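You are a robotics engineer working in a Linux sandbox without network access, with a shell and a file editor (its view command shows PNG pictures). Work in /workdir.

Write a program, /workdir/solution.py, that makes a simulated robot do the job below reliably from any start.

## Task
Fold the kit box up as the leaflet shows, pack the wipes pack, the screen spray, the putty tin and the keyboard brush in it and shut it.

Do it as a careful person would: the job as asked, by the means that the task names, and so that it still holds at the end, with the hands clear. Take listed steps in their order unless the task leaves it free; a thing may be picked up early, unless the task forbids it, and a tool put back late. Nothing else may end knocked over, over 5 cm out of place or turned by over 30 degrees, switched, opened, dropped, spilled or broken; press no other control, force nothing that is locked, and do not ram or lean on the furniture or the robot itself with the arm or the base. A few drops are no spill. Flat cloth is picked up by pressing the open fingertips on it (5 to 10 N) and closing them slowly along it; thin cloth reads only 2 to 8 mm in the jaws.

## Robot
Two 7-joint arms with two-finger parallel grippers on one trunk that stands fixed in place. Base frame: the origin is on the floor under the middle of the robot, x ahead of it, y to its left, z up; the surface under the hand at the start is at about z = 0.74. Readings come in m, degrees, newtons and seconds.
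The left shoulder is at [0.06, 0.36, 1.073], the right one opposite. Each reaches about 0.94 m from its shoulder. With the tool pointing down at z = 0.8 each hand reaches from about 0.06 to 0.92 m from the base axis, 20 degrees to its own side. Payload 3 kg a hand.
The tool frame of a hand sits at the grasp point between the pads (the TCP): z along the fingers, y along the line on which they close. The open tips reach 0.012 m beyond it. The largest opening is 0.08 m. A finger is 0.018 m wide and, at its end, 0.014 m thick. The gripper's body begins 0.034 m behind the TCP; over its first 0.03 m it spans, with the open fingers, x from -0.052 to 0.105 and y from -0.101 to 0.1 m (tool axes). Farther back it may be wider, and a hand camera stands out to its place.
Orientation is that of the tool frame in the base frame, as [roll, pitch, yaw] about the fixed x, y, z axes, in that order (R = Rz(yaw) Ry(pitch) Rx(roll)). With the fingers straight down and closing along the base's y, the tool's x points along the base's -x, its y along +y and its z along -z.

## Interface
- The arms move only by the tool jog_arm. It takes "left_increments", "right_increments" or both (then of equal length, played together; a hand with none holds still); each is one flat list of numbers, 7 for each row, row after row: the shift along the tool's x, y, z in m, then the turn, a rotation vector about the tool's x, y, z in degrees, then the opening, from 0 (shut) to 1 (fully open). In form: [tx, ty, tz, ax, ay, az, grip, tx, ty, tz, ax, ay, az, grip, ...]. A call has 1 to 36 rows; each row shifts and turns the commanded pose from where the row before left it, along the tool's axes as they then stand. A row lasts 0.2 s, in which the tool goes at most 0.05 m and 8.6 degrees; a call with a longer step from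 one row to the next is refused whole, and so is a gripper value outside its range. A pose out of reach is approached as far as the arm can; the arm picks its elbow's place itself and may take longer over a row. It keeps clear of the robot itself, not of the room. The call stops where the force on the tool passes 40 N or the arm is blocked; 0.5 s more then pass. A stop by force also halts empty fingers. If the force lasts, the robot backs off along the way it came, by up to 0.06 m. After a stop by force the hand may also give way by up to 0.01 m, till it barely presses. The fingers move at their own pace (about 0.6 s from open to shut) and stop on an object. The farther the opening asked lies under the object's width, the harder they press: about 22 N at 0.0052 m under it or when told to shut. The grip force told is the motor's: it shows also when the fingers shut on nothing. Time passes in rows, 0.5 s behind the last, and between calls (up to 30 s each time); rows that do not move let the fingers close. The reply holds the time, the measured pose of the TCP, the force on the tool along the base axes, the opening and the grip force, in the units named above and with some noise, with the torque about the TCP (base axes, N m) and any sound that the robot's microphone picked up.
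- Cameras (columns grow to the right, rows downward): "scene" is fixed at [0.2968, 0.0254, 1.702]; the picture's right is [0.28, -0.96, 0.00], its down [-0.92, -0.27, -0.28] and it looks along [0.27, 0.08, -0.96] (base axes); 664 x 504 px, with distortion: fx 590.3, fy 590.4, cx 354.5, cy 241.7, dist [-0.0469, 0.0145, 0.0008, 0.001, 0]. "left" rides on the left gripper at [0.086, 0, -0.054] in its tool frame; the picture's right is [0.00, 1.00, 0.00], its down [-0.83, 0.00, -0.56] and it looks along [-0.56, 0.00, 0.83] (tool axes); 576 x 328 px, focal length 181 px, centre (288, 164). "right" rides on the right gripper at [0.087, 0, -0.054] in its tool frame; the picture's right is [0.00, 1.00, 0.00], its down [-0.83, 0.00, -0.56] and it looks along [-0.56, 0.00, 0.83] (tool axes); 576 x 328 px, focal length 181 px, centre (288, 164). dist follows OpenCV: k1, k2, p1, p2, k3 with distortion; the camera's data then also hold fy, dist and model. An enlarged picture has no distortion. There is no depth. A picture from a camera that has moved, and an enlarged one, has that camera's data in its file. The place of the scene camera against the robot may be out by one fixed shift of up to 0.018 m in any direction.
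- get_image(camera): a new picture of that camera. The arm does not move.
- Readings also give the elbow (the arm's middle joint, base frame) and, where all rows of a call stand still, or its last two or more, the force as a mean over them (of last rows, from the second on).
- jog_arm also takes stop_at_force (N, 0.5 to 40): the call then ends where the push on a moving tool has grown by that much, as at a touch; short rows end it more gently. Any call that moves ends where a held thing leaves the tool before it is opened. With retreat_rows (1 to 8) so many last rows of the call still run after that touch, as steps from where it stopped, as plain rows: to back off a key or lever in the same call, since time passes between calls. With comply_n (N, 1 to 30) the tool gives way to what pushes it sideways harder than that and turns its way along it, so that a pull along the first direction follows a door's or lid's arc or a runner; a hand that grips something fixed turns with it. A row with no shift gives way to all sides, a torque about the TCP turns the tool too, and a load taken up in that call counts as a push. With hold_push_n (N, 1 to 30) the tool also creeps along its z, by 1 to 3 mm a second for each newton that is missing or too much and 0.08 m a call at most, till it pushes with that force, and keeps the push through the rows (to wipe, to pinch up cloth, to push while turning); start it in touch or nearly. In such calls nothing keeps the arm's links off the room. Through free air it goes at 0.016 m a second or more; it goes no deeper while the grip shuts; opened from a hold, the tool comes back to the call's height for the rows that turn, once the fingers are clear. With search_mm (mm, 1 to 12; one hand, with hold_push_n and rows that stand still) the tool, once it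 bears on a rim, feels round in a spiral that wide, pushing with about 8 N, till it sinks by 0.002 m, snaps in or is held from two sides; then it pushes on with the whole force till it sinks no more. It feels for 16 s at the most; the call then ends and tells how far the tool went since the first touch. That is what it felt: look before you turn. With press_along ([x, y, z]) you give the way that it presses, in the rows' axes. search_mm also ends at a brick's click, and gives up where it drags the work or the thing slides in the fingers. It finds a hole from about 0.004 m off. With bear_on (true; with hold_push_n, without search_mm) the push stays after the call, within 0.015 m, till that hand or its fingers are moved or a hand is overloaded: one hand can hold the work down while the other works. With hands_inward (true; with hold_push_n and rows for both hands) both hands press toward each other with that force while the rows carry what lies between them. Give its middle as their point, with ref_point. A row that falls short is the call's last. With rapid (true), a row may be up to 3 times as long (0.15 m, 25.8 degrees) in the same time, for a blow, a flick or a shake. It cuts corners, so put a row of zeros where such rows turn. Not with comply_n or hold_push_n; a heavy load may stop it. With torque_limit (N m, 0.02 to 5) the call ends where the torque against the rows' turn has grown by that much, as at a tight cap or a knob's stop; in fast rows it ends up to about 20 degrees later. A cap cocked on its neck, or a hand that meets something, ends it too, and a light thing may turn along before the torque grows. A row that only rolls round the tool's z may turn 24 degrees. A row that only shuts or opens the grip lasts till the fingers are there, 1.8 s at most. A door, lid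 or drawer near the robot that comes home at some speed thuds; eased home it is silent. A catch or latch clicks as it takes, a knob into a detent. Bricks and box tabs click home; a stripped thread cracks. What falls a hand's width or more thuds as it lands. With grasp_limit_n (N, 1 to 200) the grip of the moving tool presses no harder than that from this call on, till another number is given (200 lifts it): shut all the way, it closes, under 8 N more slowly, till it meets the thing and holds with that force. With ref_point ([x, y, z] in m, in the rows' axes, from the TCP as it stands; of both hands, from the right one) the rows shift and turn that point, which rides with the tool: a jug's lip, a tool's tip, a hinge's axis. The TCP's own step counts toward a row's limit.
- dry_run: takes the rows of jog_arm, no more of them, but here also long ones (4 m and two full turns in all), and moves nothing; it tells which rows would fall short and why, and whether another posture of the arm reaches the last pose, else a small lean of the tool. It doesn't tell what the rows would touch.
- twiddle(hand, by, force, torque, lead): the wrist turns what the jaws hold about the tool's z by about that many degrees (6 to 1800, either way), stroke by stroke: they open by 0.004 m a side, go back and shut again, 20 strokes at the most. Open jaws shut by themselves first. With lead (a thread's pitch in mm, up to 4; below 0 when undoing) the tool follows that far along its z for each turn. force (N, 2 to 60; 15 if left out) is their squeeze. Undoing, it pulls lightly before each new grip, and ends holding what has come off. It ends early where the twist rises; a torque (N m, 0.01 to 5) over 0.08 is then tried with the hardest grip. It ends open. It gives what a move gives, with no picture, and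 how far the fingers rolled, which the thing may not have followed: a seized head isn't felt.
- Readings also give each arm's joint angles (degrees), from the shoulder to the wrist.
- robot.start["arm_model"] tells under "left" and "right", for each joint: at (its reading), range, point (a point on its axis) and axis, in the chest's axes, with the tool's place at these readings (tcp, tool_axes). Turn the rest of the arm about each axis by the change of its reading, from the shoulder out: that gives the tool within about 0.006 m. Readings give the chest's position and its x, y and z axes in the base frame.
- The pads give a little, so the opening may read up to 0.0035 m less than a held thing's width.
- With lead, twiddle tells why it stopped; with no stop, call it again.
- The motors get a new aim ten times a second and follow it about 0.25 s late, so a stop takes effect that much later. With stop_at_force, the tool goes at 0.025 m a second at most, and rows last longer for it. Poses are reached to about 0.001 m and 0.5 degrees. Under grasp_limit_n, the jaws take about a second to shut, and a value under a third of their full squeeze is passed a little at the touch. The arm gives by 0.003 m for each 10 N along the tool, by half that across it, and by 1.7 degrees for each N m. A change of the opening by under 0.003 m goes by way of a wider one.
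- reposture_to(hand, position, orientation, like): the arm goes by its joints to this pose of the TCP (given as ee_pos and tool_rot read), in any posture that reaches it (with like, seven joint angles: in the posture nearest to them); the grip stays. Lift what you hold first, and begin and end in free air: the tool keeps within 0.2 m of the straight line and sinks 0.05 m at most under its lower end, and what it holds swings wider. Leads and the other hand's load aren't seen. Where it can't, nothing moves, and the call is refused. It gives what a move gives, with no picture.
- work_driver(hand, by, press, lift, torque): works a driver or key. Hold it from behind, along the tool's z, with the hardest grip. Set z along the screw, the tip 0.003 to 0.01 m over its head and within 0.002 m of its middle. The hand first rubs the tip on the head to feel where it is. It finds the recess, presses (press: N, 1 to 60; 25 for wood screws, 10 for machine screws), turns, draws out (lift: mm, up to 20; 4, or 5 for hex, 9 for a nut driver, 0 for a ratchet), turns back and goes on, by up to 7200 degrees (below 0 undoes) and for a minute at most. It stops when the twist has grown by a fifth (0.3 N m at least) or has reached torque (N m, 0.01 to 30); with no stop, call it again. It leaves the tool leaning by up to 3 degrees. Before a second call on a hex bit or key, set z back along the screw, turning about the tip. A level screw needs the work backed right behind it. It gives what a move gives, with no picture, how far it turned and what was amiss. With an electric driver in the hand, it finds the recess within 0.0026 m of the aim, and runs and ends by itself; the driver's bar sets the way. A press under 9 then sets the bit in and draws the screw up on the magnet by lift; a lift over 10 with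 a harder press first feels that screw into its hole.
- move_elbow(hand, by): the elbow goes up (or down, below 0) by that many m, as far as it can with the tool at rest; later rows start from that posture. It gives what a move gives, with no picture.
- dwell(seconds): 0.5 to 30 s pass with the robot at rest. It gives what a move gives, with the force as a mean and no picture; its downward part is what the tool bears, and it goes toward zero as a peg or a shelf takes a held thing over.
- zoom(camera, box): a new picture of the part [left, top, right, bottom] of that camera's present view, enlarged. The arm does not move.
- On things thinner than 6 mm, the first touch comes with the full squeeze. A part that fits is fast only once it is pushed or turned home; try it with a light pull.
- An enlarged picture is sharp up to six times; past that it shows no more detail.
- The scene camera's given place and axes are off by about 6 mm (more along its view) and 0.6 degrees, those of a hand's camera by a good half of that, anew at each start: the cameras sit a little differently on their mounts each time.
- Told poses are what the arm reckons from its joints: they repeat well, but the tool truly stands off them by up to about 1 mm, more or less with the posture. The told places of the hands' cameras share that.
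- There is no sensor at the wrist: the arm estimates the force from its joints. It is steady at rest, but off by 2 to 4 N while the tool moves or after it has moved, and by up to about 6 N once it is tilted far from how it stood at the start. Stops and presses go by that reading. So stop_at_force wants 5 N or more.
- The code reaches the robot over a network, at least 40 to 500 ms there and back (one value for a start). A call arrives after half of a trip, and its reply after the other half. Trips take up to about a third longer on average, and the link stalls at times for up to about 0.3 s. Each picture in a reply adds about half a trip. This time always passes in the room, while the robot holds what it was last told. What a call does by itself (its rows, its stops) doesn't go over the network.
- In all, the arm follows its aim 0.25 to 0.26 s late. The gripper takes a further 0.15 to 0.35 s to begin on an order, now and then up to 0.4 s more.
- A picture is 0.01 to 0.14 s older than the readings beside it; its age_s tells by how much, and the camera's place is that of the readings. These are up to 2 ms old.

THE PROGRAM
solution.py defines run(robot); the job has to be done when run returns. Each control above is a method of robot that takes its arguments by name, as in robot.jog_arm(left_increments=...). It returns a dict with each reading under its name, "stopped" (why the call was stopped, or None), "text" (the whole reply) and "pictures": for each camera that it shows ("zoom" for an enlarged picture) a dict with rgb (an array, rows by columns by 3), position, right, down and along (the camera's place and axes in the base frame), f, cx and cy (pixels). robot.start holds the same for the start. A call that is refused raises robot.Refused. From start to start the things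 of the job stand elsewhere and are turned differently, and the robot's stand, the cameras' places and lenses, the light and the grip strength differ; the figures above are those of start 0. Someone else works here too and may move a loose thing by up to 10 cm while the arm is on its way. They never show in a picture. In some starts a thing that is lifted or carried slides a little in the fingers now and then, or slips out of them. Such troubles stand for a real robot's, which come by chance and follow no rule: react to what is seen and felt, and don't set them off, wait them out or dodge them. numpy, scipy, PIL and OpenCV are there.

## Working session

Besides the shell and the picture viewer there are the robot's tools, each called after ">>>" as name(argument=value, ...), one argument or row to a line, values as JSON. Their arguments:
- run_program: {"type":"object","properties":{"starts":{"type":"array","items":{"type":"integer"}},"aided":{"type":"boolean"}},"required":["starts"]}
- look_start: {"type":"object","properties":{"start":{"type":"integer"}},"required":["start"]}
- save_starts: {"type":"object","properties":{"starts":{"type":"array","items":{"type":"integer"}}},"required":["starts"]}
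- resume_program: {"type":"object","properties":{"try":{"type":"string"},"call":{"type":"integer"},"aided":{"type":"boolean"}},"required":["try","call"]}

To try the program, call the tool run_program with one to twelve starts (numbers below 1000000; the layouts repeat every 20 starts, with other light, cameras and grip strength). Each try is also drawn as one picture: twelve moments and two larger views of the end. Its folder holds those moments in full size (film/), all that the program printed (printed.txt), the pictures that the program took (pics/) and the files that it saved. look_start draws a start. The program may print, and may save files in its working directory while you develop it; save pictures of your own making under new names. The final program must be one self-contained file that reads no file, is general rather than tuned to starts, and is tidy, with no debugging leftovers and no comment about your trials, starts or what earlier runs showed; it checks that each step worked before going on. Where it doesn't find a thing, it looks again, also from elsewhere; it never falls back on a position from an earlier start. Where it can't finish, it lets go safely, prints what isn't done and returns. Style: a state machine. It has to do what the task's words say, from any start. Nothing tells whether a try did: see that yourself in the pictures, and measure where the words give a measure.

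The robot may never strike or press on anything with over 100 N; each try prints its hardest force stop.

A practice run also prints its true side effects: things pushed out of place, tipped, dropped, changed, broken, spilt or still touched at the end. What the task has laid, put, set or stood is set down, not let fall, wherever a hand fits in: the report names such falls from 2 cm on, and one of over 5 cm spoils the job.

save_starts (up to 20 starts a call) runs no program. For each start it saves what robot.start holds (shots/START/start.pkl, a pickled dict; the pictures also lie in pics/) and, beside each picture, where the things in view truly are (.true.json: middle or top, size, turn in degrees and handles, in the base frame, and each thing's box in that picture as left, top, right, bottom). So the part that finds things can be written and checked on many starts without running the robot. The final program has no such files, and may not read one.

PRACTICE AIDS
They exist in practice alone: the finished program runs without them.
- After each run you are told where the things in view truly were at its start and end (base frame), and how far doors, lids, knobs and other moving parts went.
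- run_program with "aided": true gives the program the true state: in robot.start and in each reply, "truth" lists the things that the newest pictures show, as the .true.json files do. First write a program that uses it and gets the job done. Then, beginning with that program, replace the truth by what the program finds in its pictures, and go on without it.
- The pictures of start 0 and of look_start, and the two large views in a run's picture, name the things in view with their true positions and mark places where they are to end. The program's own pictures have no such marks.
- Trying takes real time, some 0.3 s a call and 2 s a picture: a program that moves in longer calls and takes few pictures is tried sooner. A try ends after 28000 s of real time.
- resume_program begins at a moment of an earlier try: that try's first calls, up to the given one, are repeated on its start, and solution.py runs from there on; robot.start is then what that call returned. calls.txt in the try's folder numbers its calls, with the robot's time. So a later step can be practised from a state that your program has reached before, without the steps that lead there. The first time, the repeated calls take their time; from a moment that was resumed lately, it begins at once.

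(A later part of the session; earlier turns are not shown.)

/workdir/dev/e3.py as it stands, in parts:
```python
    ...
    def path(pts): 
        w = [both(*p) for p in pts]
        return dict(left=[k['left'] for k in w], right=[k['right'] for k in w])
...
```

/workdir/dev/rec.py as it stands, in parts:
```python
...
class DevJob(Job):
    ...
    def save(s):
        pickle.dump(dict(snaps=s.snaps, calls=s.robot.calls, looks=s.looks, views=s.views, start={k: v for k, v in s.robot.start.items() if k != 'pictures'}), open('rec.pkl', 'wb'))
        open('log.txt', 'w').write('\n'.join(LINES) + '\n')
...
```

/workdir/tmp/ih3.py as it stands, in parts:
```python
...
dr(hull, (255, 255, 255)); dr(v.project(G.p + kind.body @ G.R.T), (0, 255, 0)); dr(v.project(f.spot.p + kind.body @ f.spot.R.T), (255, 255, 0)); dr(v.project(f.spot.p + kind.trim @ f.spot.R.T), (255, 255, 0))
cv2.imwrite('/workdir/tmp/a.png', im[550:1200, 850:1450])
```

>>> run_program(
  starts=[140,141,142,143,144,145,146,147,148,149,150,151],
)

```text
start 140: the program ran to its end; ended at 632 s after 390 calls; force stops 0; side effects: none; picture: runs/112_start140/film.png
truly, at the start (base frame, m): kit box middle [0.513, 0.023, 0.741], turned 28.0 degrees; wipes pack middle [0.713, 0.143, 0.75], turned -73.0 degrees; kit box inside top [0.512, 0.024, 0.743], turned 28.0 degrees; screen spray middle [0.709, 0.276, 0.75], turned -50.0 degrees; putty tin middle [0.733, -0.043, 0.75], turned 69.0 degrees; keyboard brush middle [0.739, 0.05, 0.749], turned -169.0 degrees; kit box inner wall middle [0.591, -0.122, 0.741], turned to 0.0 degrees (shut 90.0, open 0.0); kit box wall top middle [0.578, -0.098, 0.741], turned to -0.0 degrees (shut 90.0, open 0.0); kit box front wall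 middle [0.564, -0.073, 0.741], turned to -0.0 degrees (shut 90.0, open 0.0); kit box left front ear middle [0.474, -0.123, 0.741], turned to -0.0 degrees (shut 90.0, open 0.0); kit box right lid wing middle [0.493, 0.257, 0.741], turned to 0.0 degrees (shut 90.0, open 0.0); kit box right front ear middle [0.656, -0.025, 0.741], turned to -0.0 degrees (shut 90.0, open 0.0); kit box lid middle [0.412, 0.209, 0.741], turned to -0.0 degrees (shut 90.0, open 0.0); kit box lid flap middle [0.365, 0.296, 0.741], turned to 0.0 degrees (shut 90.0, open 0.0); kit box right back ear middle [0.552, 0.167, 0.741], turned to 0.0 degrees (shut 90.0, open 0.0); kit box left side middle [0.421, -0.027, 0.741], turned to 0.0 degrees (shut 90.0, open 0.0)
truly, at the end (base frame, m): kit box inside top [0.537, -0.041, 0.743], turned -7.0 degrees; kit box wall top middle [0.527, -0.124, 0.791], turned to 87.6 degrees (shut 90.0, open 0.0); kit box lid middle [0.537, -0.038, 0.787], turned to 92.1 degrees (shut 90.0, open 0.0); kit box inner wall middle [0.527, -0.12, 0.767], turned to 91.5 degrees (shut 90.0, open 0.0); kit box front wall middle [0.526, -0.127, 0.766], turned to 89.4 degrees (shut 90.0, open 0.0); kit box left lid wing middle [0.462, -0.032, 0.768], turned to 87.8 degrees (shut 90.0, open 0.0); kit box left side middle [0.458, -0.033, 0.766], turned to 89.5 degrees (shut 90.0, open 0.0); kit box right side middle [0.615, -0.053, 0.766], turned to 89.5 degrees (shut 90.0, open 0.0); kit box back wall middle [0.547, 0.04, 0.766], turned to 90.4 degrees (shut 90.0, open 0.0); folded teal t-shirt middle [0.564, -0.429, 0.769], turned -89.0 degrees; folded teal t-shirt middle [0.569, -0.423, 0.75], turned -91.0 degrees; box leaflet middle [0.899, 0.029, 0.873], turned -91.0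 degrees
truly, parts that move: kit box inner wall turns from 90 (shut) to 0 (open) degrees: 0 at the start, 0 to 110.9 on the way, 91.5 at the end; kit box wall top turns from 90 (shut) to 0 (open) degrees: -0 at the start, -0 to 97 on the way, 87.6 at the end; kit box front wall turns from 90 (shut) to 0 (open) degrees: -0 at the start, -0 to 90.6 on the way, 89.4 at the end; kit box left front ear turns from 90 (shut) to 0 (open) degrees: -0 at the start, -39 to 140.2 on the way, 89.6 at the end; kit box right lid wing turns from 90 (shut) to 0 (open) degrees: 0 at the start, 0 to 172 on the way, 92.1 at the end; kit box right front ear turns from 90 (shut) to 0 (open) degrees: -0 at the start, -37.9 to 139.3 on the way, 89.6 at the end; kit box lid turns from 90 (shut) to 0 (open) degrees: -0 at the start, -3 to 92.1 on the way, 92.1 at the end; kit box lid flap turns from 90 (shut) to 0 (open) degrees: 0 at the start, 0 to 172 on the way, 97.8 at the end

start 141: the program ran to its end; ended at 805 s after 465 calls; force stops 1, the hardest at 40 N; side effects: none; picture: runs/112_start141/film.png
truly, at the start (base frame, m): kit box middle [0.563, 0.041, 0.741], turned -6.0 degrees; wipes pack middle [0.794, 0.116, 0.75], turned 81.0 degrees; kit box inside top [0.563, 0.043, 0.743], turned -6.0 degrees; screen spray middle [0.781, 0.29, 0.75], turned 24.0 degrees; putty tin middle [0.743, -0.104, 0.75], turned -140.0 degrees; keyboard brush middle [0.803, -0.006, 0.749], turned -148.0 degrees; kit box inner wall middle [0.546, -0.122, 0.741], turned to 0.0 degrees (shut 90.0, open 0.0); kit box lid middle [0.586, 0.252, 0.741], turned to 0.0 degrees (shut 90.0, open 0.0); folded teal t-shirt middle [0.614, -0.379, 0.769], turned -89.0 degrees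; kit box wall top middle [0.549, -0.095, 0.741], turned to -0.0 degrees (shut 90.0, open 0.0); kit box lid flap middle [0.596, 0.351, 0.741], turned to 0.0 degrees (shut 90.0, open 0.0); kit box left lid wing middle [0.493, 0.265, 0.741], turned to 0.0 degrees (shut 90.0, open 0.0); kit box right lid wing middle [0.679, 0.246, 0.741], turned to 0.0 degrees (shut 90.0, open 0.0); kit box front wall middle [0.552, -0.067, 0.741], turned to -0.0 degrees (shut 90.0, open 0.0); folded teal t-shirt middle [0.619, -0.372, 0.75], turned -91.0 degrees; kit box right front ear middle [0.655, -0.079, 0.741], turned to -0.0 degrees (shut 90.0, open 0.0)
truly, at the end (base frame, m): kit box inside top [0.541, -0.083, 0.743], turned -7.0 degrees; kit box wall top middle [0.531, -0.165, 0.791], turned to 88.8 degrees (shut 90.0, open 0.0); kit box lid middle [0.542, -0.079, 0.787], turned to 92.3 degrees (shut 90.0, open 0.0); kit box inner wall middle [0.531, -0.161, 0.766], turned to 90.3 degrees (shut 90.0, open 0.0); kit box front wall middle [0.53, -0.168, 0.766], turned to 89.4 degrees (shut 90.0, open 0.0); kit box left lid wing middle [0.467, -0.072, 0.768], turned to 87.8 degrees (shut 90.0, open 0.0); kit box right lid wing middle [0.614, -0.091, 0.768], turned to 92.4 degrees (shut 90.0, open 0.0); kit box left side middle [0.462, -0.074, 0.766], turned to 89.5 degrees (shut 90.0, open 0.0); kit box right side middle [0.62, -0.094, 0.766], turned to 89.5 degrees (shut 90.0, open 0.0); kit box back wall middle [0.552, -0.001, 0.766], turned to 90.0 degrees (shut 90.0, open 0.0); folded teal t-shirt middle [0.614, -0.379, 0.769], turned -89.0 degrees; folded teal t-shirt middle [0.619, -0.372, 0.75], turned -91.0 degrees; box leaflet middle [0.973, 0.09, 0.873], turned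 -83.0 degrees
truly, parts that move: kit box inner wall turns from 90 (shut) to 0 (open) degrees: 0 at the start, 0 to 109.1 on the way, 90.3 at the end; kit box lid turns from 90 (shut) to 0 (open) degrees: 0 at the start, -2.7 to 92.3 on the way, 92.3 at the end; kit box wall top turns from 90 (shut) to 0 (open) degrees: -0 at the start, -0 to 96.8 on the way, 88.8 at the end; kit box lid flap turns from 90 (shut) to 0 (open) degrees: 0 at the start, 0 to 166.9 on the way, 88.5 at the end; kit box left lid wing turns from 90 (shut) to 0 (open) degrees: 0 at the start, 0 to 94.4 on the way, 87.8 at the end; kit box right lid wing turns from 90 (shut) to 0 (open) degrees: 0 at the start, -0.1 to 172 on the way, 92.4 at the end; kit box front wall turns from 90 (shut) to 0 (open) degrees: -0 at the start, -0 to 90.6 on the way, 89.4 at the end; kit box right front ear turns from 90 (shut) to 0 (open) degrees: -0 at the start, -51.4 to 137 on the way, 89.6 at the end
crease lid flaps: a move ended early: stopped in row 22 (left hand): the force on the tool passed its limit at 40 N (the readings are from after the stop); the commanded pose is now the measured one
pick thing: the putty tin stood on edge

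start 142: the program ran to its end; ended at 623 s after 384 calls; force stops 0; side effects: none; picture: runs/112_start142/film.png
truly, at the start (base frame, m): kit box middle [0.528, 0.044, 0.741], turned 30.0 degrees; wipes pack middle [0.736, 0.197, 0.75], turned 42.0 degrees; kit box inside top [0.527, 0.046, 0.743], turned 30.0 degrees; screen spray middle [0.747, 0.323, 0.75], turned 133.0 degrees; putty tin middle [0.744, -0.018, 0.75], turned 27.0 degrees; keyboard brush middle [0.758, 0.065, 0.749], turned -41.0 degrees; kit box inner wall middle [0.611, -0.098, 0.741], turned to 0.0 degrees (shut 90.0, open 0.0); kit box wall top middle [0.597, -0.074, 0.741], turned to -0.0 degrees (shut 90.0, open 0.0); kit box front wall middle [0.583, -0.05, 0.741], turned to -0.0 degrees (shut 90.0, open 0.0); kit box right front ear middle [0.673, 0.001, 0.741], turned to -0.0 degrees (shut 90.0, open 0.0); kit box left front ear middle [0.494, -0.103, 0.741], turned to -0.0 degrees (shut 90.0, open 0.0); kit box right lid wing middle [0.5, 0.277, 0.741], turned to 0.0 degrees (shut 90.0, open 0.0); kit box right side middle [0.617, 0.096, 0.741], turned to -0.0 degrees (shut 90.0, open 0.0); kit box right back ear middle [0.563, 0.19, 0.741], turned to 0.0 degrees (shut 90.0, open 0.0); folded teal t-shirt middle [0.564, -0.379, 0.769], turned -89.0 degrees; box leaflet middle [0.927, 0.093, 0.873], turned -89.0 degrees
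truly, at the end (base frame, m): kit box inside top [0.539, -0.03, 0.743], turned -7.0 degrees; kit box wall top middle [0.528, -0.112, 0.791], turned to 90.4 degrees (shut 90.0, open 0.0); kit box lid middle [0.539, -0.027, 0.787], turned to 92.1 degrees (shut 90.0, open 0.0); kit box inner wall middle [0.529, -0.108, 0.766], turned to 88.8 degrees (shut 90.0, open 0.0); kit box front wall middle [0.528, -0.115, 0.766], turned to 89.4 degrees (shut 90.0, open 0.0); kit box left lid wing middle [0.464, -0.019, 0.768], turned to 87.8 degrees (shut 90.0, open 0.0); kit box right side middle [0.617, -0.041, 0.766], turned to 89.5 degrees (shut 90.0, open 0.0); kit box left side middle [0.46, -0.021, 0.766], turned to 89.5 degrees (shut 90.0, open 0.0); kit box back wall middle [0.549, 0.052, 0.766], turned to 90.4 degrees (shut 90.0, open 0.0); folded teal t-shirt middle [0.564, -0.379, 0.769], turned -89.0 degrees; folded teal t-shirt middle [0.569, -0.373, 0.75], turned -91.0 degrees; box leaflet middle [0.927, 0.093, 0.873], turned -89.0 degrees
truly, parts that move: kit box inner wall turns from 90 (shut) to 0 (open) degrees: 0 at the start, 0 to 107 on the way, 88.8 at the end; kit box wall top turns from 90 (shut) to 0 (open) degrees: -0 at the start, -0 to 97.7 on the way, 90.4 at the end; kit box front wall turns from 90 (shut) to 0 (open) degrees: -0 at the start, -0 to 90.5 on the way, 89.4 at the end; kit box right front ear turns from 90 (shut) to 0 (open) degrees: -0 at the start, -35.7 to 141.2 on the way, 89.6 at the end; kit box left front ear turns from 90 (shut) to 0 (open) degrees: -0 at the start, -43.3 to 139.7 on the way, 89.6 at the end; kit box right lid wing turns from 90 (shut) to 0 (open) degrees: 0 at the start, -0.1 to 172 on the way, 91.9 at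 the end; kit box right side turns from 90 (shut) to 0 (open) degrees: -0 at the start, -0 to 150.1 on the way, 89.5 at the end; kit box right back ear turns from 90 (shut) to 0 (open) degrees: 0 at the start, -36.3 to 170 on the way, 82.3 at the end

start 143: the program ran to its end; ended at 714 s after 409 calls; force stops 0; side effects: none; picture: runs/112_start143/film.png
truly, at the start (base frame, m): kit box middle [0.422, -0.013, 0.741], turned 18.0 degrees; wipes pack middle [0.614, 0.031, 0.75], turned 116.0 degrees; kit box inside top [0.421, -0.011, 0.743], turned 18.0 degrees; screen spray middle [0.608, 0.134, 0.75], turned -77.0 degrees; putty tin middle [0.513, -0.254, 0.75], turned 88.0 degrees; keyboard brush middle [0.638, -0.227, 0.749], turned -102.0 degrees; kit box right back ear middle [0.487, 0.122, 0.741], turned to 0.0 degrees (shut 90.0, open 0.0); kit box right lid wing middle [0.444, 0.221, 0.741], turned to 0.0 degrees (shut 90.0, open 0.0); box leaflet middle [0.812, 0.033, 0.873], turned -93.0 degrees; kit box right side middle [0.521, 0.019, 0.741], turned to -0.0 degrees (shut 90.0, open 0.0); folded teal t-shirt middle [0.464, -0.479, 0.769], turned -89.0 degrees; kit box lid middle [0.356, 0.189, 0.741], turned to 0.0 degrees (shut 90.0, open 0.0); folded teal t-shirt middle [0.469, -0.472, 0.75], turned -91.0 degrees; kit box back wall middle [0.388, 0.09, 0.741], turned to -0.0 degrees (shut 90.0, open 0.0); kit box inner wall middle [0.473, -0.169, 0.741], turned to 0.0 degrees (shut 90.0, open 0.0); kit box wall top middle [0.465, -0.143, 0.741], turned to -0.0 degrees (shut 90.0, open 0.0)
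truly, at the end (base frame, m): kit box inside top [0.507, -0.147, 0.743], turned -7.0 degrees; kit box wall top middle [0.497, -0.23, 0.791], turned to 88.7 degrees (shut 90.0, open 0.0); kit box lid middle [0.507, -0.144, 0.787], turned to 92.1 degrees (shut 90.0, open 0.0); kit box inner wall middle [0.497, -0.226, 0.766], turned to 90.4 degrees (shut 90.0, open 0.0); kit box front wall middle [0.496, -0.233, 0.766], turned to 89.4 degrees (shut 90.0, open 0.0); kit box lid flap middle [0.498, -0.219, 0.764], turned to 97.9 degrees (shut 90.0, open 0.0); kit box left lid wing middle [0.433, -0.137, 0.768], turned to 87.8 degrees (shut 90.0, open 0.0); kit box left side middle [0.428, -0.139, 0.766], turned to 89.5 degrees (shut 90.0, open 0.0); kit box right side middle [0.585, -0.159, 0.766], turned to 90.1 degrees (shut 90.0, open 0.0); kit box back wall middle [0.517, -0.066, 0.766], turned to 90.4 degrees (shut 90.0, open 0.0); box leaflet middle [0.812, 0.033, 0.873], turned -93.0 degrees; folded teal t-shirt middle [0.464, -0.479, 0.769], turned -89.0 degrees; folded teal t-shirt middle [0.469, -0.472, 0.75], turned -91.0 degrees
truly, parts that move: kit box right back ear turns from 90 (shut) to 0 (open) degrees: 0 at the start, -51.1 to 170.4 on the way, 85.5 at the end; kit box right lid wing turns from 90 (shut) to 0 (open) degrees: 0 at the start, 0 to 172 on the way, 92.6 at the end; kit box right side turns from 90 (shut) to 0 (open) degrees: -0 at the start, -0 to 154.1 on the way, 90.1 at the end; kit box lid turns from 90 (shut) to 0 (open) degrees: 0 at the start, -2.4 to 92.1 on the way, 92.1 at the end; kit box back wall turns from 90 (shut) to 0 (open) degrees: -0 at the start, -4.6 to 90.5 on the way, 90.4 at the end; kit box inner wall turns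 from 90 (shut) to 0 (open) degrees: 0 at the start, 0 to 110 on the way, 90.4 at the end; kit box wall top turns from 90 (shut) to 0 (open) degrees: -0 at the start, -0 to 97.7 on the way, 88.7 at the end; kit box lid flap turns from 90 (shut) to 0 (open) degrees: 0 at the start, 0 to 172 on the way, 97.9 at the end
pack thing: a move ended early: stopped in row 11 (right hand): the held thing left the tool; the commanded pose is now the measured one

start 144: the program ran to its end; ended at 617 s after 398 calls; force stops 0; side effects: none; picture: runs/112_start144/film.png
truly, at the start (base frame, m): kit box middle [0.556, -0.033, 0.741], turned 25.0 degrees; wipes pack middle [0.774, 0.111, 0.75], turned 108.0 degrees; kit box inside top [0.556, -0.031, 0.743], turned 25.0 degrees; screen spray middle [0.63, 0.227, 0.75], turned -128.0 degrees; putty tin middle [0.828, -0.188, 0.75], turned -162.0 degrees; keyboard brush middle [0.752, -0.04, 0.749], turned 124.0 degrees; kit box right lid wing middle [0.55, 0.202, 0.741], turned to 0.0 degrees (shut 90.0, open 0.0); kit box right back ear middle [0.604, 0.109, 0.741], turned to 0.0 degrees (shut 90.0, open 0.0); kit box inner wall middle [0.626, -0.181, 0.741], turned to 0.0 degrees (shut 90.0, open 0.0); kit box lid middle [0.467, 0.16, 0.741], turned to -0.0 degrees (shut 90.0, open 0.0); kit box lid flap middle [0.425, 0.249, 0.741], turned to 0.0 degrees (shut 90.0, open 0.0); kit box wall top middle [0.614, -0.156, 0.741], turned to -0.0 degrees (shut 90.0, open 0.0); kit box front wall middle [0.602, -0.131, 0.741], turned to -0.0 degrees (shut 90.0, open 0.0); kit box left front ear middle [0.509, -0.176, 0.741], turned to -0.0 degrees (shut 90.0, open 0.0); kit box back wall middle [0.51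, 0.066, 0.741], turned to -0.0 degrees (shut 90.0, open 0.0); kit box right front ear middle [0.697, -0.089, 0.741], turned to -0.0 degrees (shut 90.0, open 0.0)
truly, at the end (base frame, m): kit box inside top [0.514, -0.139, 0.743], turned -7.0 degrees; kit box wall top middle [0.504, -0.222, 0.791], turned to 89.1 degrees (shut 90.0, open 0.0); kit box lid middle [0.514, -0.136, 0.787], turned to 92.1 degrees (shut 90.0, open 0.0); kit box inner wall middle [0.504, -0.218, 0.766], turned to 90.1 degrees (shut 90.0, open 0.0); kit box front wall middle [0.503, -0.225, 0.766], turned to 89.4 degrees (shut 90.0, open 0.0); kit box left lid wing middle [0.439, -0.129, 0.768], turned to 87.8 degrees (shut 90.0, open 0.0); kit box left side middle [0.435, -0.131, 0.766], turned to 89.5 degrees (shut 90.0, open 0.0); kit box right side middle [0.592, -0.151, 0.766], turned to 89.5 degrees (shut 90.0, open 0.0); kit box back wall middle [0.524, -0.058, 0.766], turned to 90.4 degrees (shut 90.0, open 0.0); folded teal t-shirt middle [0.614, -0.479, 0.769], turned -89.0 degrees; folded teal t-shirt middle [0.619, -0.472, 0.75], turned -91.0 degrees; box leaflet middle [0.953, 0.078, 0.873], turned -88.0 degrees
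truly, parts that move: kit box right lid wing turns from 90 (shut) to 0 (open) degrees: 0 at the start, -0.1 to 172 on the way, 91.7 at the end; kit box right back ear turns from 90 (shut) to 0 (open) degrees: 0 at the start, -36.3 to 172 on the way, 84.3 at the end; kit box inner wall turns from 90 (shut) to 0 (open) degrees: 0 at the start, 0 to 109.1 on the way, 90.1 at the end; kit box lid turns from 90 (shut) to 0 (open) degrees: -0 at the start, -3.3 to 92.1 on the way, 92.1 at the end; kit box lid flap turns from 90 (shut) to 0 (open) degrees: 0 at the start, 0 to 172 on the way, 97.6 at the end; kit box wall top turns from 90 (shut) to 0 (open) degrees: -0 at the start, -0 to 97.1 on the way, 89.1 at the end; kit box front wall turns from 90 (shut) to 0 (open) degrees: -0 at the start, -0 to 90.5 on the way, 89.4 at the end; kit box left front ear turns from 90 (shut) to 0 (open) degrees: -0 at the start, -37.6 to 138.1 on the way, 89.6 at the end

start 145: the program ran to its end; ended at 748 s after 421 calls; force stops 2, the hardest at 40 N; side effects: none; picture: runs/112_start145/film.png
truly, at the start (base frame, m): kit box middle [0.416, -0.025, 0.741], turned -18.0 degrees; wipes pack middle [0.655, 0.117, 0.75], turned 100.0 degrees; kit box inside top [0.417, -0.024, 0.743], turned -18.0 degrees; screen spray middle [0.666, 0.241, 0.75], turned -11.0 degrees; putty tin middle [0.603, -0.117, 0.75], turned -88.0 degrees; keyboard brush middle [0.681, -0.043, 0.749], turned 9.0 degrees; kit box right lid wing middle [0.57, 0.152, 0.741], turned to 0.0 degrees (shut 90.0, open 0.0); kit box lid flap middle [0.51, 0.271, 0.741], turned to 0.0 degrees (shut 90.0, open 0.0); kit box lid middle [0.48, 0.177, 0.741], turned to 0.0 degrees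 (shut 90.0, open 0.0); kit box right back ear middle [0.548, 0.047, 0.741], turned to 0.0 degrees (shut 90.0, open 0.0); kit box back wall middle [0.449, 0.079, 0.741], turned to -0.0 degrees (shut 90.0, open 0.0); kit box left lid wing middle [0.392, 0.208, 0.741], turned to 0.0 degrees (shut 90.0, open 0.0); kit box left back ear middle [0.35, 0.109, 0.741], turned to 0.0 degrees (shut 90.0, open 0.0); kit box right front ear middle [0.482, -0.161, 0.741], turned to -0.0 degrees (shut 90.0, open 0.0); kit box right side middle [0.515, -0.056, 0.741], turned to -0.0 degrees (shut 90.0, open 0.0); box leaflet middle [0.87, -0.003, 0.873], turned -90.0 degrees
truly, at the end (base frame, m): kit box inside top [0.504, -0.149, 0.743], turned -7.0 degrees; kit box wall top middle [0.494, -0.231, 0.791], turned to 88.3 degrees (shut 90.0, open 0.0); kit box lid middle [0.505, -0.146, 0.787], turned to 92.1 degrees (shut 90.0, open 0.0); kit box inner wall middle [0.495, -0.227, 0.767], turned to 90.8 degrees (shut 90.0, open 0.0); kit box front wall middle [0.494, -0.234, 0.766], turned to 89.4 degrees (shut 90.0, open 0.0); kit box left lid wing middle [0.43, -0.139, 0.768], turned to 87.8 degrees (shut 90.0, open 0.0); kit box right side middle [0.583, -0.16, 0.766], turned to 89.5 degrees (shut 90.0, open 0.0); kit box left side middle [0.425, -0.141, 0.766], turned to 89.5 degrees (shut 90.0, open 0.0); kit box back wall middle [0.514, -0.067, 0.766], turned to 90.4 degrees (shut 90.0, open 0.0); folded teal t-shirt middle [0.514, -0.479, 0.769], turned -89.0 degrees; folded teal t-shirt middle [0.519, -0.473, 0.75], turned -91.0 degrees; box leaflet middle [0.87, -0.003, 0.873], turned -90.0 degrees
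truly, parts that move: kit box right lid wing turns from 90 (shut) to 0 (open) degrees: 0 at the start, -0.1 to 172 on the way, 92.8 at the end; kit box lid flap turns from 90 (shut) to 0 (open) degrees: 0 at the start, 0 to 172 on the way, 98 at the end; kit box lid turns from 90 (shut) to 0 (open) degrees: 0 at the start, -2.9 to 92.1 on the way, 92.1 at the end; kit box right back ear turns from 90 (shut) to 0 (open) degrees: 0 at the start, -54 to 172 on the way, 89.9 at the end; kit box back wall turns from 90 (shut) to 0 (open) degrees: -0 at the start, -8.3 to 90.5 on the way, 90.4 at the end; kit box left lid wing turns from 90 (shut) to 0 (open) degrees: 0 at the start, 0 to 98.7 on the way, 87.8 at the end; kit box left back ear turns from 90 (shut) to 0 (open) degrees: 0 at the start, -17.1 to 171.8 on the way, 89.8 at the end; kit box right front ear turns from 90 (shut) to 0 (open) degrees: -0 at the start, -52.9 to 141.5 on the way, 89.6 at the end
fold side walls: the box is not where it was

start 146: the program ran to its end; ended at 645 s after 399 calls; force stops 0; side effects: none; picture: runs/112_start146/film.png
truly, at the start (base frame, m): kit box middle [0.437, 0.152, 0.741], turned -19.0 degrees; wipes pack middle [0.673, 0.162, 0.75], turned -25.0 degrees; kit box inside top [0.437, 0.153, 0.743], turned -19.0 degrees; screen spray middle [0.684, 0.267, 0.75], turned -118.0 degrees; putty tin middle [0.668, -0.069, 0.75], turned -42.0 degrees; keyboard brush middle [0.586, 0.046, 0.749], turned 2.0 degrees; kit box back wall middle [0.472, 0.255, 0.741], turned to -0.0 degrees (shut 90.0, open 0.0); kit box left back ear middle [0.374, 0.288, 0.741], turned to 0.0 degrees (shut 90.0, open 0.0); kit box lid middle [0.505, 0.353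, 0.741], turned to -0.0 degrees (shut 90.0, open 0.0); kit box left lid wing middle [0.418, 0.386, 0.741], turned to 0.0 degrees (shut 90.0, open 0.0); kit box left side middle [0.339, 0.185, 0.741], turned to -0.0 degrees (shut 90.0, open 0.0); kit box right back ear middle [0.57, 0.221, 0.741], turned to 0.0 degrees (shut 90.0, open 0.0); kit box right lid wing middle [0.595, 0.325, 0.741], turned to 0.0 degrees (shut 90.0, open 0.0); kit box right side middle [0.535, 0.118, 0.741], turned to -0.0 degrees (shut 90.0, open 0.0); kit box lid flap middle [0.538, 0.446, 0.741], turned to -0.0 degrees (shut 90.0, open 0.0); kit box front wall middle [0.401, 0.049, 0.741], turned to -0.0 degrees (shut 90.0, open 0.0)
truly, at the end (base frame, m): kit box inside top [0.523, -0.093, 0.743], turned -7.0 degrees; kit box wall top middle [0.513, -0.175, 0.791], turned to 87.4 degrees (shut 90.0, open 0.0); kit box lid middle [0.523, -0.09, 0.787], turned to 92.1 degrees (shut 90.0, open 0.0); kit box inner wall middle [0.513, -0.171, 0.767], turned to 91.8 degrees (shut 90.0, open 0.0); kit box front wall middle [0.512, -0.178, 0.766], turned to 89.4 degrees (shut 90.0, open 0.0); kit box left lid wing middle [0.448, -0.083, 0.768], turned to 87.8 degrees (shut 90.0, open 0.0); kit box right lid wing middle [0.596, -0.101, 0.768], turned to 91.5 degrees (shut 90.0, open 0.0); kit box left side middle [0.444, -0.085, 0.766], turned to 89.5 degrees (shut 90.0, open 0.0); kit box right side middle [0.601, -0.104, 0.766], turned to 89.5 degrees (shut 90.0, open 0.0); kit box back wall middle [0.533, -0.011, 0.766], turned to 90.3 degrees (shut 90.0, open 0.0); folded teal t-shirt middle [0.514, -0.379, 0.769], turned -89.0 degrees; folded teal t-shirt middle [0.519, -0.372, 0.75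], turned -91.0 degrees; box leaflet middle [0.865, 0.107, 0.873], turned -95.0 degrees
truly, parts that move: kit box back wall turns from 90 (shut) to 0 (open) degrees: -0 at the start, -8.5 to 90.5 on the way, 90.3 at the end; kit box left back ear turns from 90 (shut) to 0 (open) degrees: 0 at the start, -35.1 to 172 on the way, 89.8 at the end; kit box lid turns from 90 (shut) to 0 (open) degrees: -0 at the start, -2.7 to 92.1 on the way, 92.1 at the end; kit box left lid wing turns from 90 (shut) to 0 (open) degrees: 0 at the start, -0.1 to 94.1 on the way, 87.8 at the end; kit box left side turns from 90 (shut) to 0 (open) degrees: -0 at the start, -0 to 149.9 on the way, 89.5 at the end; kit box right back ear turns from 90 (shut) to 0 (open) degrees: 0 at the start, -40 to 168.8 on the way, 83.9 at the end; kit box right lid wing turns from 90 (shut) to 0 (open) degrees: 0 at the start, -0.1 to 172 on the way, 91.5 at the end; kit box right side turns from 90 (shut) to 0 (open) degrees: -0 at the start, -0 to 151.1 on the way, 89.5 at the end

start 147: the program ran to its end; ended at 632 s after 386 calls; force stops 0; side effects: none; picture: runs/112_start147/film.png
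truly, at the start (base frame, m): kit box middle [0.516, -0.04, 0.741], turned 22.0 degrees; wipes pack middle [0.726, -0.031, 0.75], turned 154.0 degrees; kit box inside top [0.516, -0.038, 0.743], turned 22.0 degrees; screen spray middle [0.737, 0.121, 0.75], turned 179.0 degrees; putty tin middle [0.727, -0.116, 0.75], turned 95.0 degrees; keyboard brush middle [0.732, -0.187, 0.749], turned 143.0 degrees; kit box right lid wing middle [0.522, 0.195, 0.741], turned to 0.0 degrees (shut 90.0, open 0.0); kit box right back ear middle [0.572, 0.099, 0.741], turned to 0.0 degrees (shut 90.0, open 0.0); kit box lid middle [0.437, 0.157, 0.741], turned to 0.0 degrees (shut 90.0, open 0.0); kit box back wall middle [0.476, 0.061, 0.741], turned to -0.0 degrees (shut 90.0, open 0.0); kit box right side middle [0.613, -0.001, 0.741], turned to -0.0 degrees (shut 90.0, open 0.0); kit box lid flap middle [0.399, 0.248, 0.741], turned to 0.0 degrees (shut 90.0, open 0.0); kit box inner wall middle [0.578, -0.192, 0.741], turned to 0.0 degrees (shut 90.0, open 0.0); folded teal t-shirt middle [0.564, -0.529, 0.769], turned -89.0 degrees; kit box left front ear middle [0.462, -0.181, 0.741], turned to -0.0 degrees (shut 90.0, open 0.0); kit box wall top middle [0.568, -0.166, 0.741], turned to -0.0 degrees (shut 90.0, open 0.0)
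truly, at the end (base frame, m): kit box inside top [0.532, -0.078, 0.743], turned -7.0 degrees; kit box wall top middle [0.521, -0.16, 0.791], turned to 89.3 degrees (shut 90.0, open 0.0); kit box lid middle [0.532, -0.075, 0.787], turned to 92.1 degrees (shut 90.0, open 0.0); kit box inner wall middle [0.521, -0.156, 0.766], turned to 89.8 degrees (shut 90.0, open 0.0); kit box front wall middle [0.52, -0.163, 0.766], turned to 89.4 degrees (shut 90.0, open 0.0); kit box lid flap middle [0.522, -0.149, 0.764], turned to 97.9 degrees (shut 90.0, open 0.0); kit box left lid wing middle [0.457, -0.067, 0.768], turned to 87.8 degrees (shut 90.0, open 0.0); kit box left side middle [0.453, -0.069, 0.766], turned to 89.5 degrees (shut 90.0, open 0.0); kit box right side middle [0.61, -0.09, 0.766], turned to 89.5 degrees (shut 90.0, open 0.0); kit box back wall middle [0.542, 0.004, 0.766], turned to 90.4 degrees (shut 90.0, open 0.0); box leaflet middle [0.918, -0.092, 0.873], turned -96.0 degrees; folded teal t-shirt middle [0.564, -0.529, 0.769], turned -89.0 degrees; folded teal t-shirt middle [0.569, -0.523, 0.75], turned -91.0 degrees
truly, parts that move: kit box right lid wing turns from 90 (shut) to 0 (open) degrees: 0 at the start, 0 to 172 on the way, 92.3 at the end; kit box right back ear turns from 90 (shut) to 0 (open) degrees: 0 at the start, -41.8 to 167.5 on the way, 82.4 at the end; kit box lid turns from 90 (shut) to 0 (open) degrees: 0 at the start, -3.2 to 92.1 on the way, 92.1 at the end; kit box back wall turns from 90 (shut) to 0 (open) degrees: -0 at the start, -3.6 to 90.5 on the way, 90.4 at the end; kit box right side turns from 90 (shut) to 0 (open) degrees: -0 at the start, -0 to 151.6 on the way, 89.5 at the end; kit box lid flap turns from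 90 (shut) to 0 (open) degrees: 0 at the start, 0 to 172 on the way, 97.9 at the end; kit box inner wall turns from 90 (shut) to 0 (open) degrees: 0 at the start, 0 to 108.9 on the way, 89.8 at the end; kit box left front ear turns from 90 (shut) to 0 (open) degrees: -0 at the start, -27.8 to 141.1 on the way, 89.6 at the end

start 148: the program ran to its end; ended at 750 s after 391 calls; force stops 0; side effects: none; picture: runs/112_start148/film.png
truly, at the start (base frame, m): kit box middle [0.432, -0.017, 0.741], turned 15.0 degrees; wipes pack middle [0.66, 0.134, 0.75], turned 96.0 degrees; kit box inside top [0.432, -0.015, 0.743], turned 15.0 degrees; screen spray middle [0.61, 0.241, 0.75], turned 168.0 degrees; putty tin middle [0.66, -0.122, 0.75], turned -165.0 degrees; keyboard brush middle [0.652, 0.004, 0.749], turned -122.0 degrees; kit box right lid wing middle [0.466, 0.215, 0.741], turned to 0.0 degrees (shut 90.0, open 0.0); kit box right front ear middle [0.561, -0.096, 0.741], turned to -0.0 degrees (shut 90.0, open 0.0); kit box inner wall middle [0.476, -0.175, 0.741], turned to 0.0 degrees (shut 90.0, open 0.0); kit box wall top middle [0.469, -0.149, 0.741], turned to -0.0 degrees (shut 90.0, open 0.0); kit box lid flap middle [0.35, 0.283, 0.741], turned to 0.0 degrees (shut 90.0, open 0.0); kit box front wall middle [0.461, -0.122, 0.741], turned to -0.0 degrees (shut 90.0, open 0.0); kit box lid middle [0.376, 0.188, 0.741], turned to -0.0 degrees (shut 90.0, open 0.0); kit box right back ear middle [0.504, 0.115, 0.741], turned to 0.0 degrees (shut 90.0, open 0.0); kit box right side middle [0.532, 0.01, 0.741], turned to -0.0 degrees (shut 90.0, open 0.0); kit box back wall middle [0.404, 0.088, 0.741], turned to -0.0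 degrees (shut 90.0, open 0.0)
truly, at the end (base frame, m): kit box inside top [0.502, -0.144, 0.743], turned -7.0 degrees; kit box wall top middle [0.492, -0.226, 0.791], turned to 88.6 degrees (shut 90.0, open 0.0); kit box lid middle [0.503, -0.141, 0.787], turned to 92.1 degrees (shut 90.0, open 0.0); kit box inner wall middle [0.493, -0.223, 0.766], turned to 90.6 degrees (shut 90.0, open 0.0); kit box front wall middle [0.492, -0.23, 0.766], turned to 89.4 degrees (shut 90.0, open 0.0); kit box left lid wing middle [0.428, -0.134, 0.768], turned to 87.8 degrees (shut 90.0, open 0.0); kit box right side middle [0.581, -0.156, 0.766], turned to 89.5 degrees (shut 90.0, open 0.0); kit box left side middle [0.424, -0.136, 0.766], turned to 89.5 degrees (shut 90.0, open 0.0); kit box back wall middle [0.513, -0.063, 0.766], turned to 90.3 degrees (shut 90.0, open 0.0); folded teal t-shirt middle [0.514, -0.429, 0.769], turned -89.0 degrees; folded teal t-shirt middle [0.519, -0.423, 0.75], turned -91.0 degrees; box leaflet middle [0.858, 0.02, 0.873], turned -87.0 degrees
truly, parts that move: kit box right lid wing turns from 90 (shut) to 0 (open) degrees: 0 at the start, -0.1 to 172 on the way, 93.1 at the end; kit box right front ear turns from 90 (shut) to 0 (open) degrees: -0 at the start, -39.3 to 138.9 on the way, 89.6 at the end; kit box inner wall turns from 90 (shut) to 0 (open) degrees: 0 at the start, 0 to 111.2 on the way, 90.6 at the end; kit box wall top turns from 90 (shut) to 0 (open) degrees: -0 at the start, -0 to 97.8 on the way, 88.6 at the end; kit box lid flap turns from 90 (shut) to 0 (open) degrees: 0 at the start, 0 to 172 on the way, 98.3 at the end; kit box front wall turns from 90 (shut) to 0 (open) degrees: -0 at the start, -0 to 90.5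 on the way, 89.4 at the end; kit box lid turns from 90 (shut) to 0 (open) degrees: -0 at the start, -2.2 to 92.1 on the way, 92.1 at the end; kit box right back ear turns from 90 (shut) to 0 (open) degrees: 0 at the start, -39.8 to 170.7 on the way, 86.4 at the end

start 149: the program ran to its end; ended at 654 s after 417 calls; force stops 0; side effects: none; picture: runs/112_start149/film.png
truly, at the start (base frame, m): kit box middle [0.545, -0.061, 0.741], turned 32.0 degrees; wipes pack middle [0.768, -0.113, 0.75], turned 76.0 degrees; kit box inside top [0.544, -0.059, 0.743], turned 32.0 degrees; screen spray middle [0.656, 0.221, 0.75], turned 176.0 degrees; putty tin middle [0.758, -0.241, 0.75], turned -95.0 degrees; keyboard brush middle [0.799, 0.189, 0.749], turned -65.0 degrees; kit box left front ear middle [0.515, -0.209, 0.741], turned to -0.0 degrees (shut 90.0, open 0.0); kit box wall top middle [0.617, -0.177, 0.741], turned to -0.0 degrees (shut 90.0, open 0.0); kit box front wall middle [0.602, -0.153, 0.741], turned to -0.0 degrees (shut 90.0, open 0.0); kit box inner wall middle [0.631, -0.2, 0.741], turned to -0.0 degrees (shut 90.0, open 0.0); kit box left side middle [0.457, -0.115, 0.741], turned to 0.0 degrees (shut 90.0, open 0.0); kit box right front ear middle [0.691, -0.099, 0.741], turned to -0.0 degrees (shut 90.0, open 0.0); kit box right lid wing middle [0.511, 0.172, 0.741], turned to 0.0 degrees (shut 90.0, open 0.0); kit box lid middle [0.433, 0.12, 0.741], turned to -0.0 degrees (shut 90.0, open 0.0); kit box right side middle [0.633, -0.006, 0.741], turned to -0.0 degrees (shut 90.0, open 0.0); kit box lid flap middle [0.381, 0.204, 0.741], turned to 0.0 degrees (shut 90.0, open 0.0)
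truly, at the end (base frame, m): kit box inside top [0.515, -0.121, 0.743], turned -7.0 degrees; kit box wall top middle [0.504, -0.204, 0.791], turned to 88.1 degrees (shut 90.0, open 0.0); kit box lid middle [0.516, -0.119, 0.787], turned to 92.1 degrees (shut 90.0, open 0.0); kit box inner wall middle [0.505, -0.2, 0.767], turned to 91.1 degrees (shut 90.0, open 0.0); kit box front wall middle [0.504, -0.207, 0.766], turned to 89.4 degrees (shut 90.0, open 0.0); kit box left lid wing middle [0.441, -0.111, 0.768], turned to 87.8 degrees (shut 90.0, open 0.0); kit box left side middle [0.436, -0.113, 0.766], turned to 89.5 degrees (shut 90.0, open 0.0); kit box right side middle [0.593, -0.133, 0.766], turned to 89.5 degrees (shut 90.0, open 0.0); kit box back wall middle [0.526, -0.04, 0.766], turned to 90.3 degrees (shut 90.0, open 0.0); folded teal t-shirt middle [0.614, -0.479, 0.769], turned -89.0 degrees; folded teal t-shirt middle [0.619, -0.472, 0.75], turned -91.0 degrees
truly, parts that move: kit box left front ear turns from 90 (shut) to 0 (open) degrees: -0 at the start, -41.3 to 140.8 on the way, 89.6 at the end; kit box wall top turns from 90 (shut) to 0 (open) degrees: -0 at the start, -0 to 98.1 on the way, 88.1 at the end; kit box front wall turns from 90 (shut) to 0 (open) degrees: -0 at the start, -0 to 90.5 on the way, 89.4 at the end; kit box inner wall turns from 90 (shut) to 0 (open) degrees: -0 at the start, -0 to 110.6 on the way, 91.1 at the end; kit box left side turns from 90 (shut) to 0 (open) degrees: 0 at the start, 0 to 151.6 on the way, 89.5 at the end; kit box right front ear turns from 90 (shut) to 0 (open) degrees: -0 at the start, -33.8 to 141.9 on the way, 89.6 at the end; kit box right lid wing turns from 90 (shut) to 0 (open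) degrees: 0 at the start, 0 to 172 on the way, 91.9 at the end; kit box lid turns from 90 (shut) to 0 (open) degrees: -0 at the start, -2.8 to 92.1 on the way, 92.1 at the end
survey: reposture_to was refused: it found no way there; nothing moved

start 150: the program ran to its end; ended at 695 s after 423 calls; force stops 0; side effects: none; picture: runs/112_start150/film.png
truly, at the start (base frame, m): kit box middle [0.39, -0.07, 0.741], turned 12.0 degrees; wipes pack middle [0.592, 0.093, 0.75], turned -163.0 degrees; kit box inside top [0.389, -0.068, 0.743], turned 12.0 degrees; screen spray middle [0.487, 0.263, 0.75], turned -12.0 degrees; putty tin middle [0.623, -0.226, 0.75], turned -169.0 degrees; keyboard brush middle [0.614, 0.019, 0.749], turned 170.0 degrees; kit box inner wall middle [0.424, -0.23, 0.741], turned to 0.0 degrees (shut 90.0, open 0.0); kit box wall top middle [0.418, -0.204, 0.741], turned to -0.0 degrees (shut 90.0, open 0.0); kit box right front ear middle [0.514, -0.156, 0.741], turned to -0.0 degrees (shut 90.0, open 0.0); kit box front wall middle [0.412, -0.176, 0.741], turned to -0.0 degrees (shut 90.0, open 0.0); kit box left front ear middle [0.311, -0.199, 0.741], turned to -0.0 degrees (shut 90.0, open 0.0); folded teal t-shirt middle [0.464, -0.479, 0.769], turned -89.0 degrees; folded teal t-shirt middle [0.469, -0.473, 0.75], turned -91.0 degrees; kit box right side middle [0.491, -0.048, 0.741], turned to -0.0 degrees (shut 90.0, open 0.0); kit box right lid wing middle [0.436, 0.16, 0.741], turned to 0.0 degrees (shut 90.0, open 0.0); box leaflet middle [0.788, 0.071, 0.873], turned -93.0 degrees
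truly, at the end (base frame, m): kit box inside top [0.487, -0.188, 0.743], turned -7.0 degrees; kit box wall top middle [0.477, -0.271, 0.791], turned to 87.6 degrees (shut 90.0, open 0.0); kit box lid middle [0.487, -0.185, 0.787], turned to 92.1 degrees (shut 90.0, open 0.0); kit box inner wall middle [0.477, -0.267, 0.767], turned to 91.5 degrees (shut 90.0, open 0.0); kit box front wall middle [0.476, -0.274, 0.766], turned to 89.4 degrees (shut 90.0, open 0.0); kit box lid flap middle [0.478, -0.26, 0.764], turned to 97.8 degrees (shut 90.0, open 0.0); kit box left lid wing middle [0.412, -0.179, 0.768], turned to 87.8 degrees (shut 90.0, open 0.0); kit box right side middle [0.565, -0.2, 0.766], turned to 89.5 degrees (shut 90.0, open 0.0); kit box left side middle [0.408, -0.181, 0.766], turned to 89.5 degrees (shut 90.0, open 0.0); kit box back wall middle [0.496, -0.107, 0.766], turned to 90.4 degrees (shut 90.0, open 0.0); folded teal t-shirt middle [0.464, -0.479, 0.769], turned -89.0 degrees; folded teal t-shirt middle [0.469, -0.473, 0.75], turned -91.0 degrees; box leaflet middle [0.788, 0.071, 0.873], turned -93.0 degrees
truly, parts that move: kit box inner wall turns from 90 (shut) to 0 (open) degrees: 0 at the start, 0 to 110.9 on the way, 91.5 at the end; kit box wall top turns from 90 (shut) to 0 (open) degrees: -0 at the start, -0 to 97.4 on the way, 87.6 at the end; kit box right front ear turns from 90 (shut) to 0 (open) degrees: -0 at the start, -36.3 to 141.6 on the way, 89.6 at the end; kit box front wall turns from 90 (shut) to 0 (open) degrees: -0 at the start, -0 to 90.5 on the way, 89.4 at the end; kit box left front ear turns from 90 (shut) to 0 (open) degrees: -0 at the start, -45.4 to 137.8 on the way, 89.6 at the end; kit box right side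 turns from 90 (shut) to 0 (open) degrees: -0 at the start, -0 to 150.3 on the way, 89.5 at the end; kit box right lid wing turns from 90 (shut) to 0 (open) degrees: 0 at the start, -0.1 to 172 on the way, 92.1 at the end; kit box lid flap turns from 90 (shut) to 0 (open) degrees: 0 at the start, 0 to 172 on the way, 97.8 at the end

start 151: the program ran to its end; ended at 778 s after 400 calls; force stops 0; side effects: none; picture: runs/112_start151/film.png
truly, at the start (base frame, m): kit box middle [0.533, -0.03, 0.741], turned 18.0 degrees; wipes pack middle [0.704, 0.112, 0.75], turned 78.0 degrees; kit box inside top [0.532, -0.029, 0.743], turned 18.0 degrees; screen spray middle [0.809, 0.251, 0.75], turned 80.0 degrees; putty tin middle [0.741, -0.087, 0.75], turned 48.0 degrees; keyboard brush middle [0.762, 0.02, 0.749], turned 140.0 degrees; kit box inner wall middle [0.583, -0.187, 0.741], turned to 0.0 degrees (shut 90.0, open 0.0); kit box wall top middle [0.574, -0.161, 0.741], turned to -0.0 degrees (shut 90.0, open 0.0); kit box front wall middle [0.566, -0.134, 0.741], turned to -0.0 degrees (shut 90.0, open 0.0); kit box left front ear middle [0.467, -0.166, 0.741], turned to -0.0 degrees (shut 90.0, open 0.0); folded teal t-shirt middle [0.564, -0.429, 0.769], turned -89.0 degrees; folded teal t-shirt middle [0.569, -0.423, 0.75], turned -91.0 degrees; kit box right front ear middle [0.665, -0.104, 0.741], turned to -0.0 degrees (shut 90.0, open 0.0); kit box right lid wing middle [0.557, 0.203, 0.741], turned to 0.0 degrees (shut 90.0, open 0.0); kit box lid middle [0.469, 0.172, 0.741], turned to 0.0 degrees (shut 90.0, open 0.0); kit box lid flap middle [0.439, 0.266, 0.741], turned to 0.0 degrees (shut 90.0, open 0.0)
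truly, at the end (base frame, m): kit box inside top [0.537, -0.041, 0.743], turned -7.0 degrees; kit box wall top middle [0.527, -0.123, 0.791], turned to 87.9 degrees (shut 90.0, open 0.0); kit box lid middle [0.538, -0.038, 0.787], turned to 92.1 degrees (shut 90.0, open 0.0); kit box inner wall middle [0.527, -0.119, 0.767], turned to 91.2 degrees (shut 90.0, open 0.0); kit box front wall middle [0.527, -0.126, 0.766], turned to 89.4 degrees (shut 90.0, open 0.0); kit box left lid wing middle [0.463, -0.031, 0.768], turned to 87.8 degrees (shut 90.0, open 0.0); kit box left side middle [0.458, -0.032, 0.766], turned to 89.5 degrees (shut 90.0, open 0.0); kit box right side middle [0.616, -0.052, 0.766], turned to 89.5 degrees (shut 90.0, open 0.0); kit box back wall middle [0.547, 0.041, 0.766], turned to 90.3 degrees (shut 90.0, open 0.0); folded teal t-shirt middle [0.564, -0.429, 0.769], turned -89.0 degrees; folded teal t-shirt middle [0.569, -0.423, 0.75], turned -91.0 degrees; box leaflet middle [0.929, 0.001, 0.873], turned -89.0 degrees
truly, parts that move: kit box inner wall turns from 90 (shut) to 0 (open) degrees: 0 at the start, 0 to 110.1 on the way, 91.2 at the end; kit box wall top turns from 90 (shut) to 0 (open) degrees: -0 at the start, -0 to 96.2 on the way, 87.9 at the end; kit box front wall turns from 90 (shut) to 0 (open) degrees: -0 at the start, -0 to 90.6 on the way, 89.4 at the end; kit box left front ear turns from 90 (shut) to 0 (open) degrees: -0 at the start, -38.4 to 142.9 on the way, 89.6 at the end; kit box right front ear turns from 90 (shut) to 0 (open) degrees: -0 at the start, -34.5 to 139.2 on the way, 89.6 at the end; kit box right lid wing turns from 90 (shut) to 0 (open) degrees: 0 at the start, 0 to 172 on the way, 93.1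 at the end; kit box lid turns from 90 (shut) to 0 (open) degrees: 0 at the start, -2.6 to 92.1 on the way, 92.1 at the end; kit box lid flap turns from 90 (shut) to 0 (open) degrees: 0 at the start, 0 to 172 on the way, 98.4 at the end
```

```bash
cd /workdir && cp solution.py tmp/final_112.py && cat tmp/pk.py | head -40; ls runs/112_start141 runs/112_start141/pics | head -30; grep -n -i "stop\|refus" runs/112_start145/calls.txt | head; head -5 runs/112_start145/calls.txt
```

```text
"""pk.py RUN... : where the things truly lie in the tray before shutting"""
exec(open('/workdir/tmp/lk.py').read().split("if __name__")[0])
for run in sys.argv[1:]:
    R = load(run); s = R['snaps'].get('tuck_wing')
    if not s: print(run, 'no shut'); continue
    T = {}
    for n, x, tr in R['views']:
        if s['n'] - 14 <= n <= s['n']: T.update({t['name']: t for t in tr or []})
    b, box = T['kit box'], mkbox(s['box']); tb = Box(b['centre'][0] * 1000, b['centre'][1] * 1000, box.yaw + wrap(b['yaw'] - box.yaw, 180), box.hand)
    print(run, [(k[:2], *tb.local(np.array(T[k]['centre']) * 1000)[:2].round().tolist(), round(wrap(T[k]['yaw'] - b['yaw'], 90))) for k in THINGS if k in T])
runs/112_start141:
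calls.txt
film
film.png
pics
printed.txt
solution.py

runs/112_start141/pics:
000_left.json
000_left.png
000_right.json
000_right.png
000_scene.json
000_scene.png
004_scene.json
004_scene.png
007_left.json
007_left.png
008_right.json
008_right.png
010_left.json
010_left.png
011_right.json
011_right.png
014_left.json
014_left.png
015_right.json
015_right.png
018_left.json
1 4.8 s reposture_to
2 9.6 s reposture_to
3 9.8 s get_image
4 14.9 s jog_arm
5 15.1 s get_image
```

```bash
cd /workdir && cat > tmp/endm.py <<'EOF'
"""endm.py BATCH : last look into the tray and the end of each try"""
import sys, glob, os, re, json
import numpy as np, cv2
from PIL import Image
runs = sorted(glob.glob(f'runs/{sys.argv[1]}_start*'))
tiles = []
for r in runs:
    pics = sorted(glob.glob(r + '/pics/*_[lr]*.png'), key=lambda p: int(os.path.basename(p).split('_')[0]))
    best = None
    for p in pics[-16:]:
        a = np.array(Image.open(p).convert('RGB')); h = cv2.cvtColor(np.float32(a) / 255, cv2.COLOR_RGB2HSV)
        m = [((abs((h[..., 0] - hue + 180) % 360 - 180) < d) & (h[..., 1] > s)) for hue, d, s in ((115, 28, .3), (212, 10, .4), (47, 7, .62), (5, 11, .45))]
        c = min(x.sum() for x in m)
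        if c > 60:
            ys, xs = np.nonzero(m[0] | m[2] | m[3]); best = (p, a, int(np.median(xs)), int(np.median(ys)))
    p, a, x, y = best
    a = cv2.copyMakeBorder(a, 90, 90, 90, 90, cv2.BORDER_CONSTANT)[y:y + 180, x:x + 180]
    a = cv2.resize(a, (250, 250)); cv2.putText(a, r[-3:] + ' ' + os.path.basename(p)[:5], (3, 16), 0, 0.55, (255, 0, 255), 2)
    e = np.array(Image.open(pics[-1]).convert('RGB'))[:, 124:452]; e = cv2.resize(e, (250, 250))
    tiles.append(np.r_[a, e])
while len(tiles) % 6: tiles.append(0 * tiles[0])
Image.fromarray(np.concatenate([np.concatenate(tiles[i:i + 6], 1) for i in range(0, len(tiles), 6)])).save('tmp/a.png')
EOF
python tmp/endm.py 112
```

```text
(no output)
```

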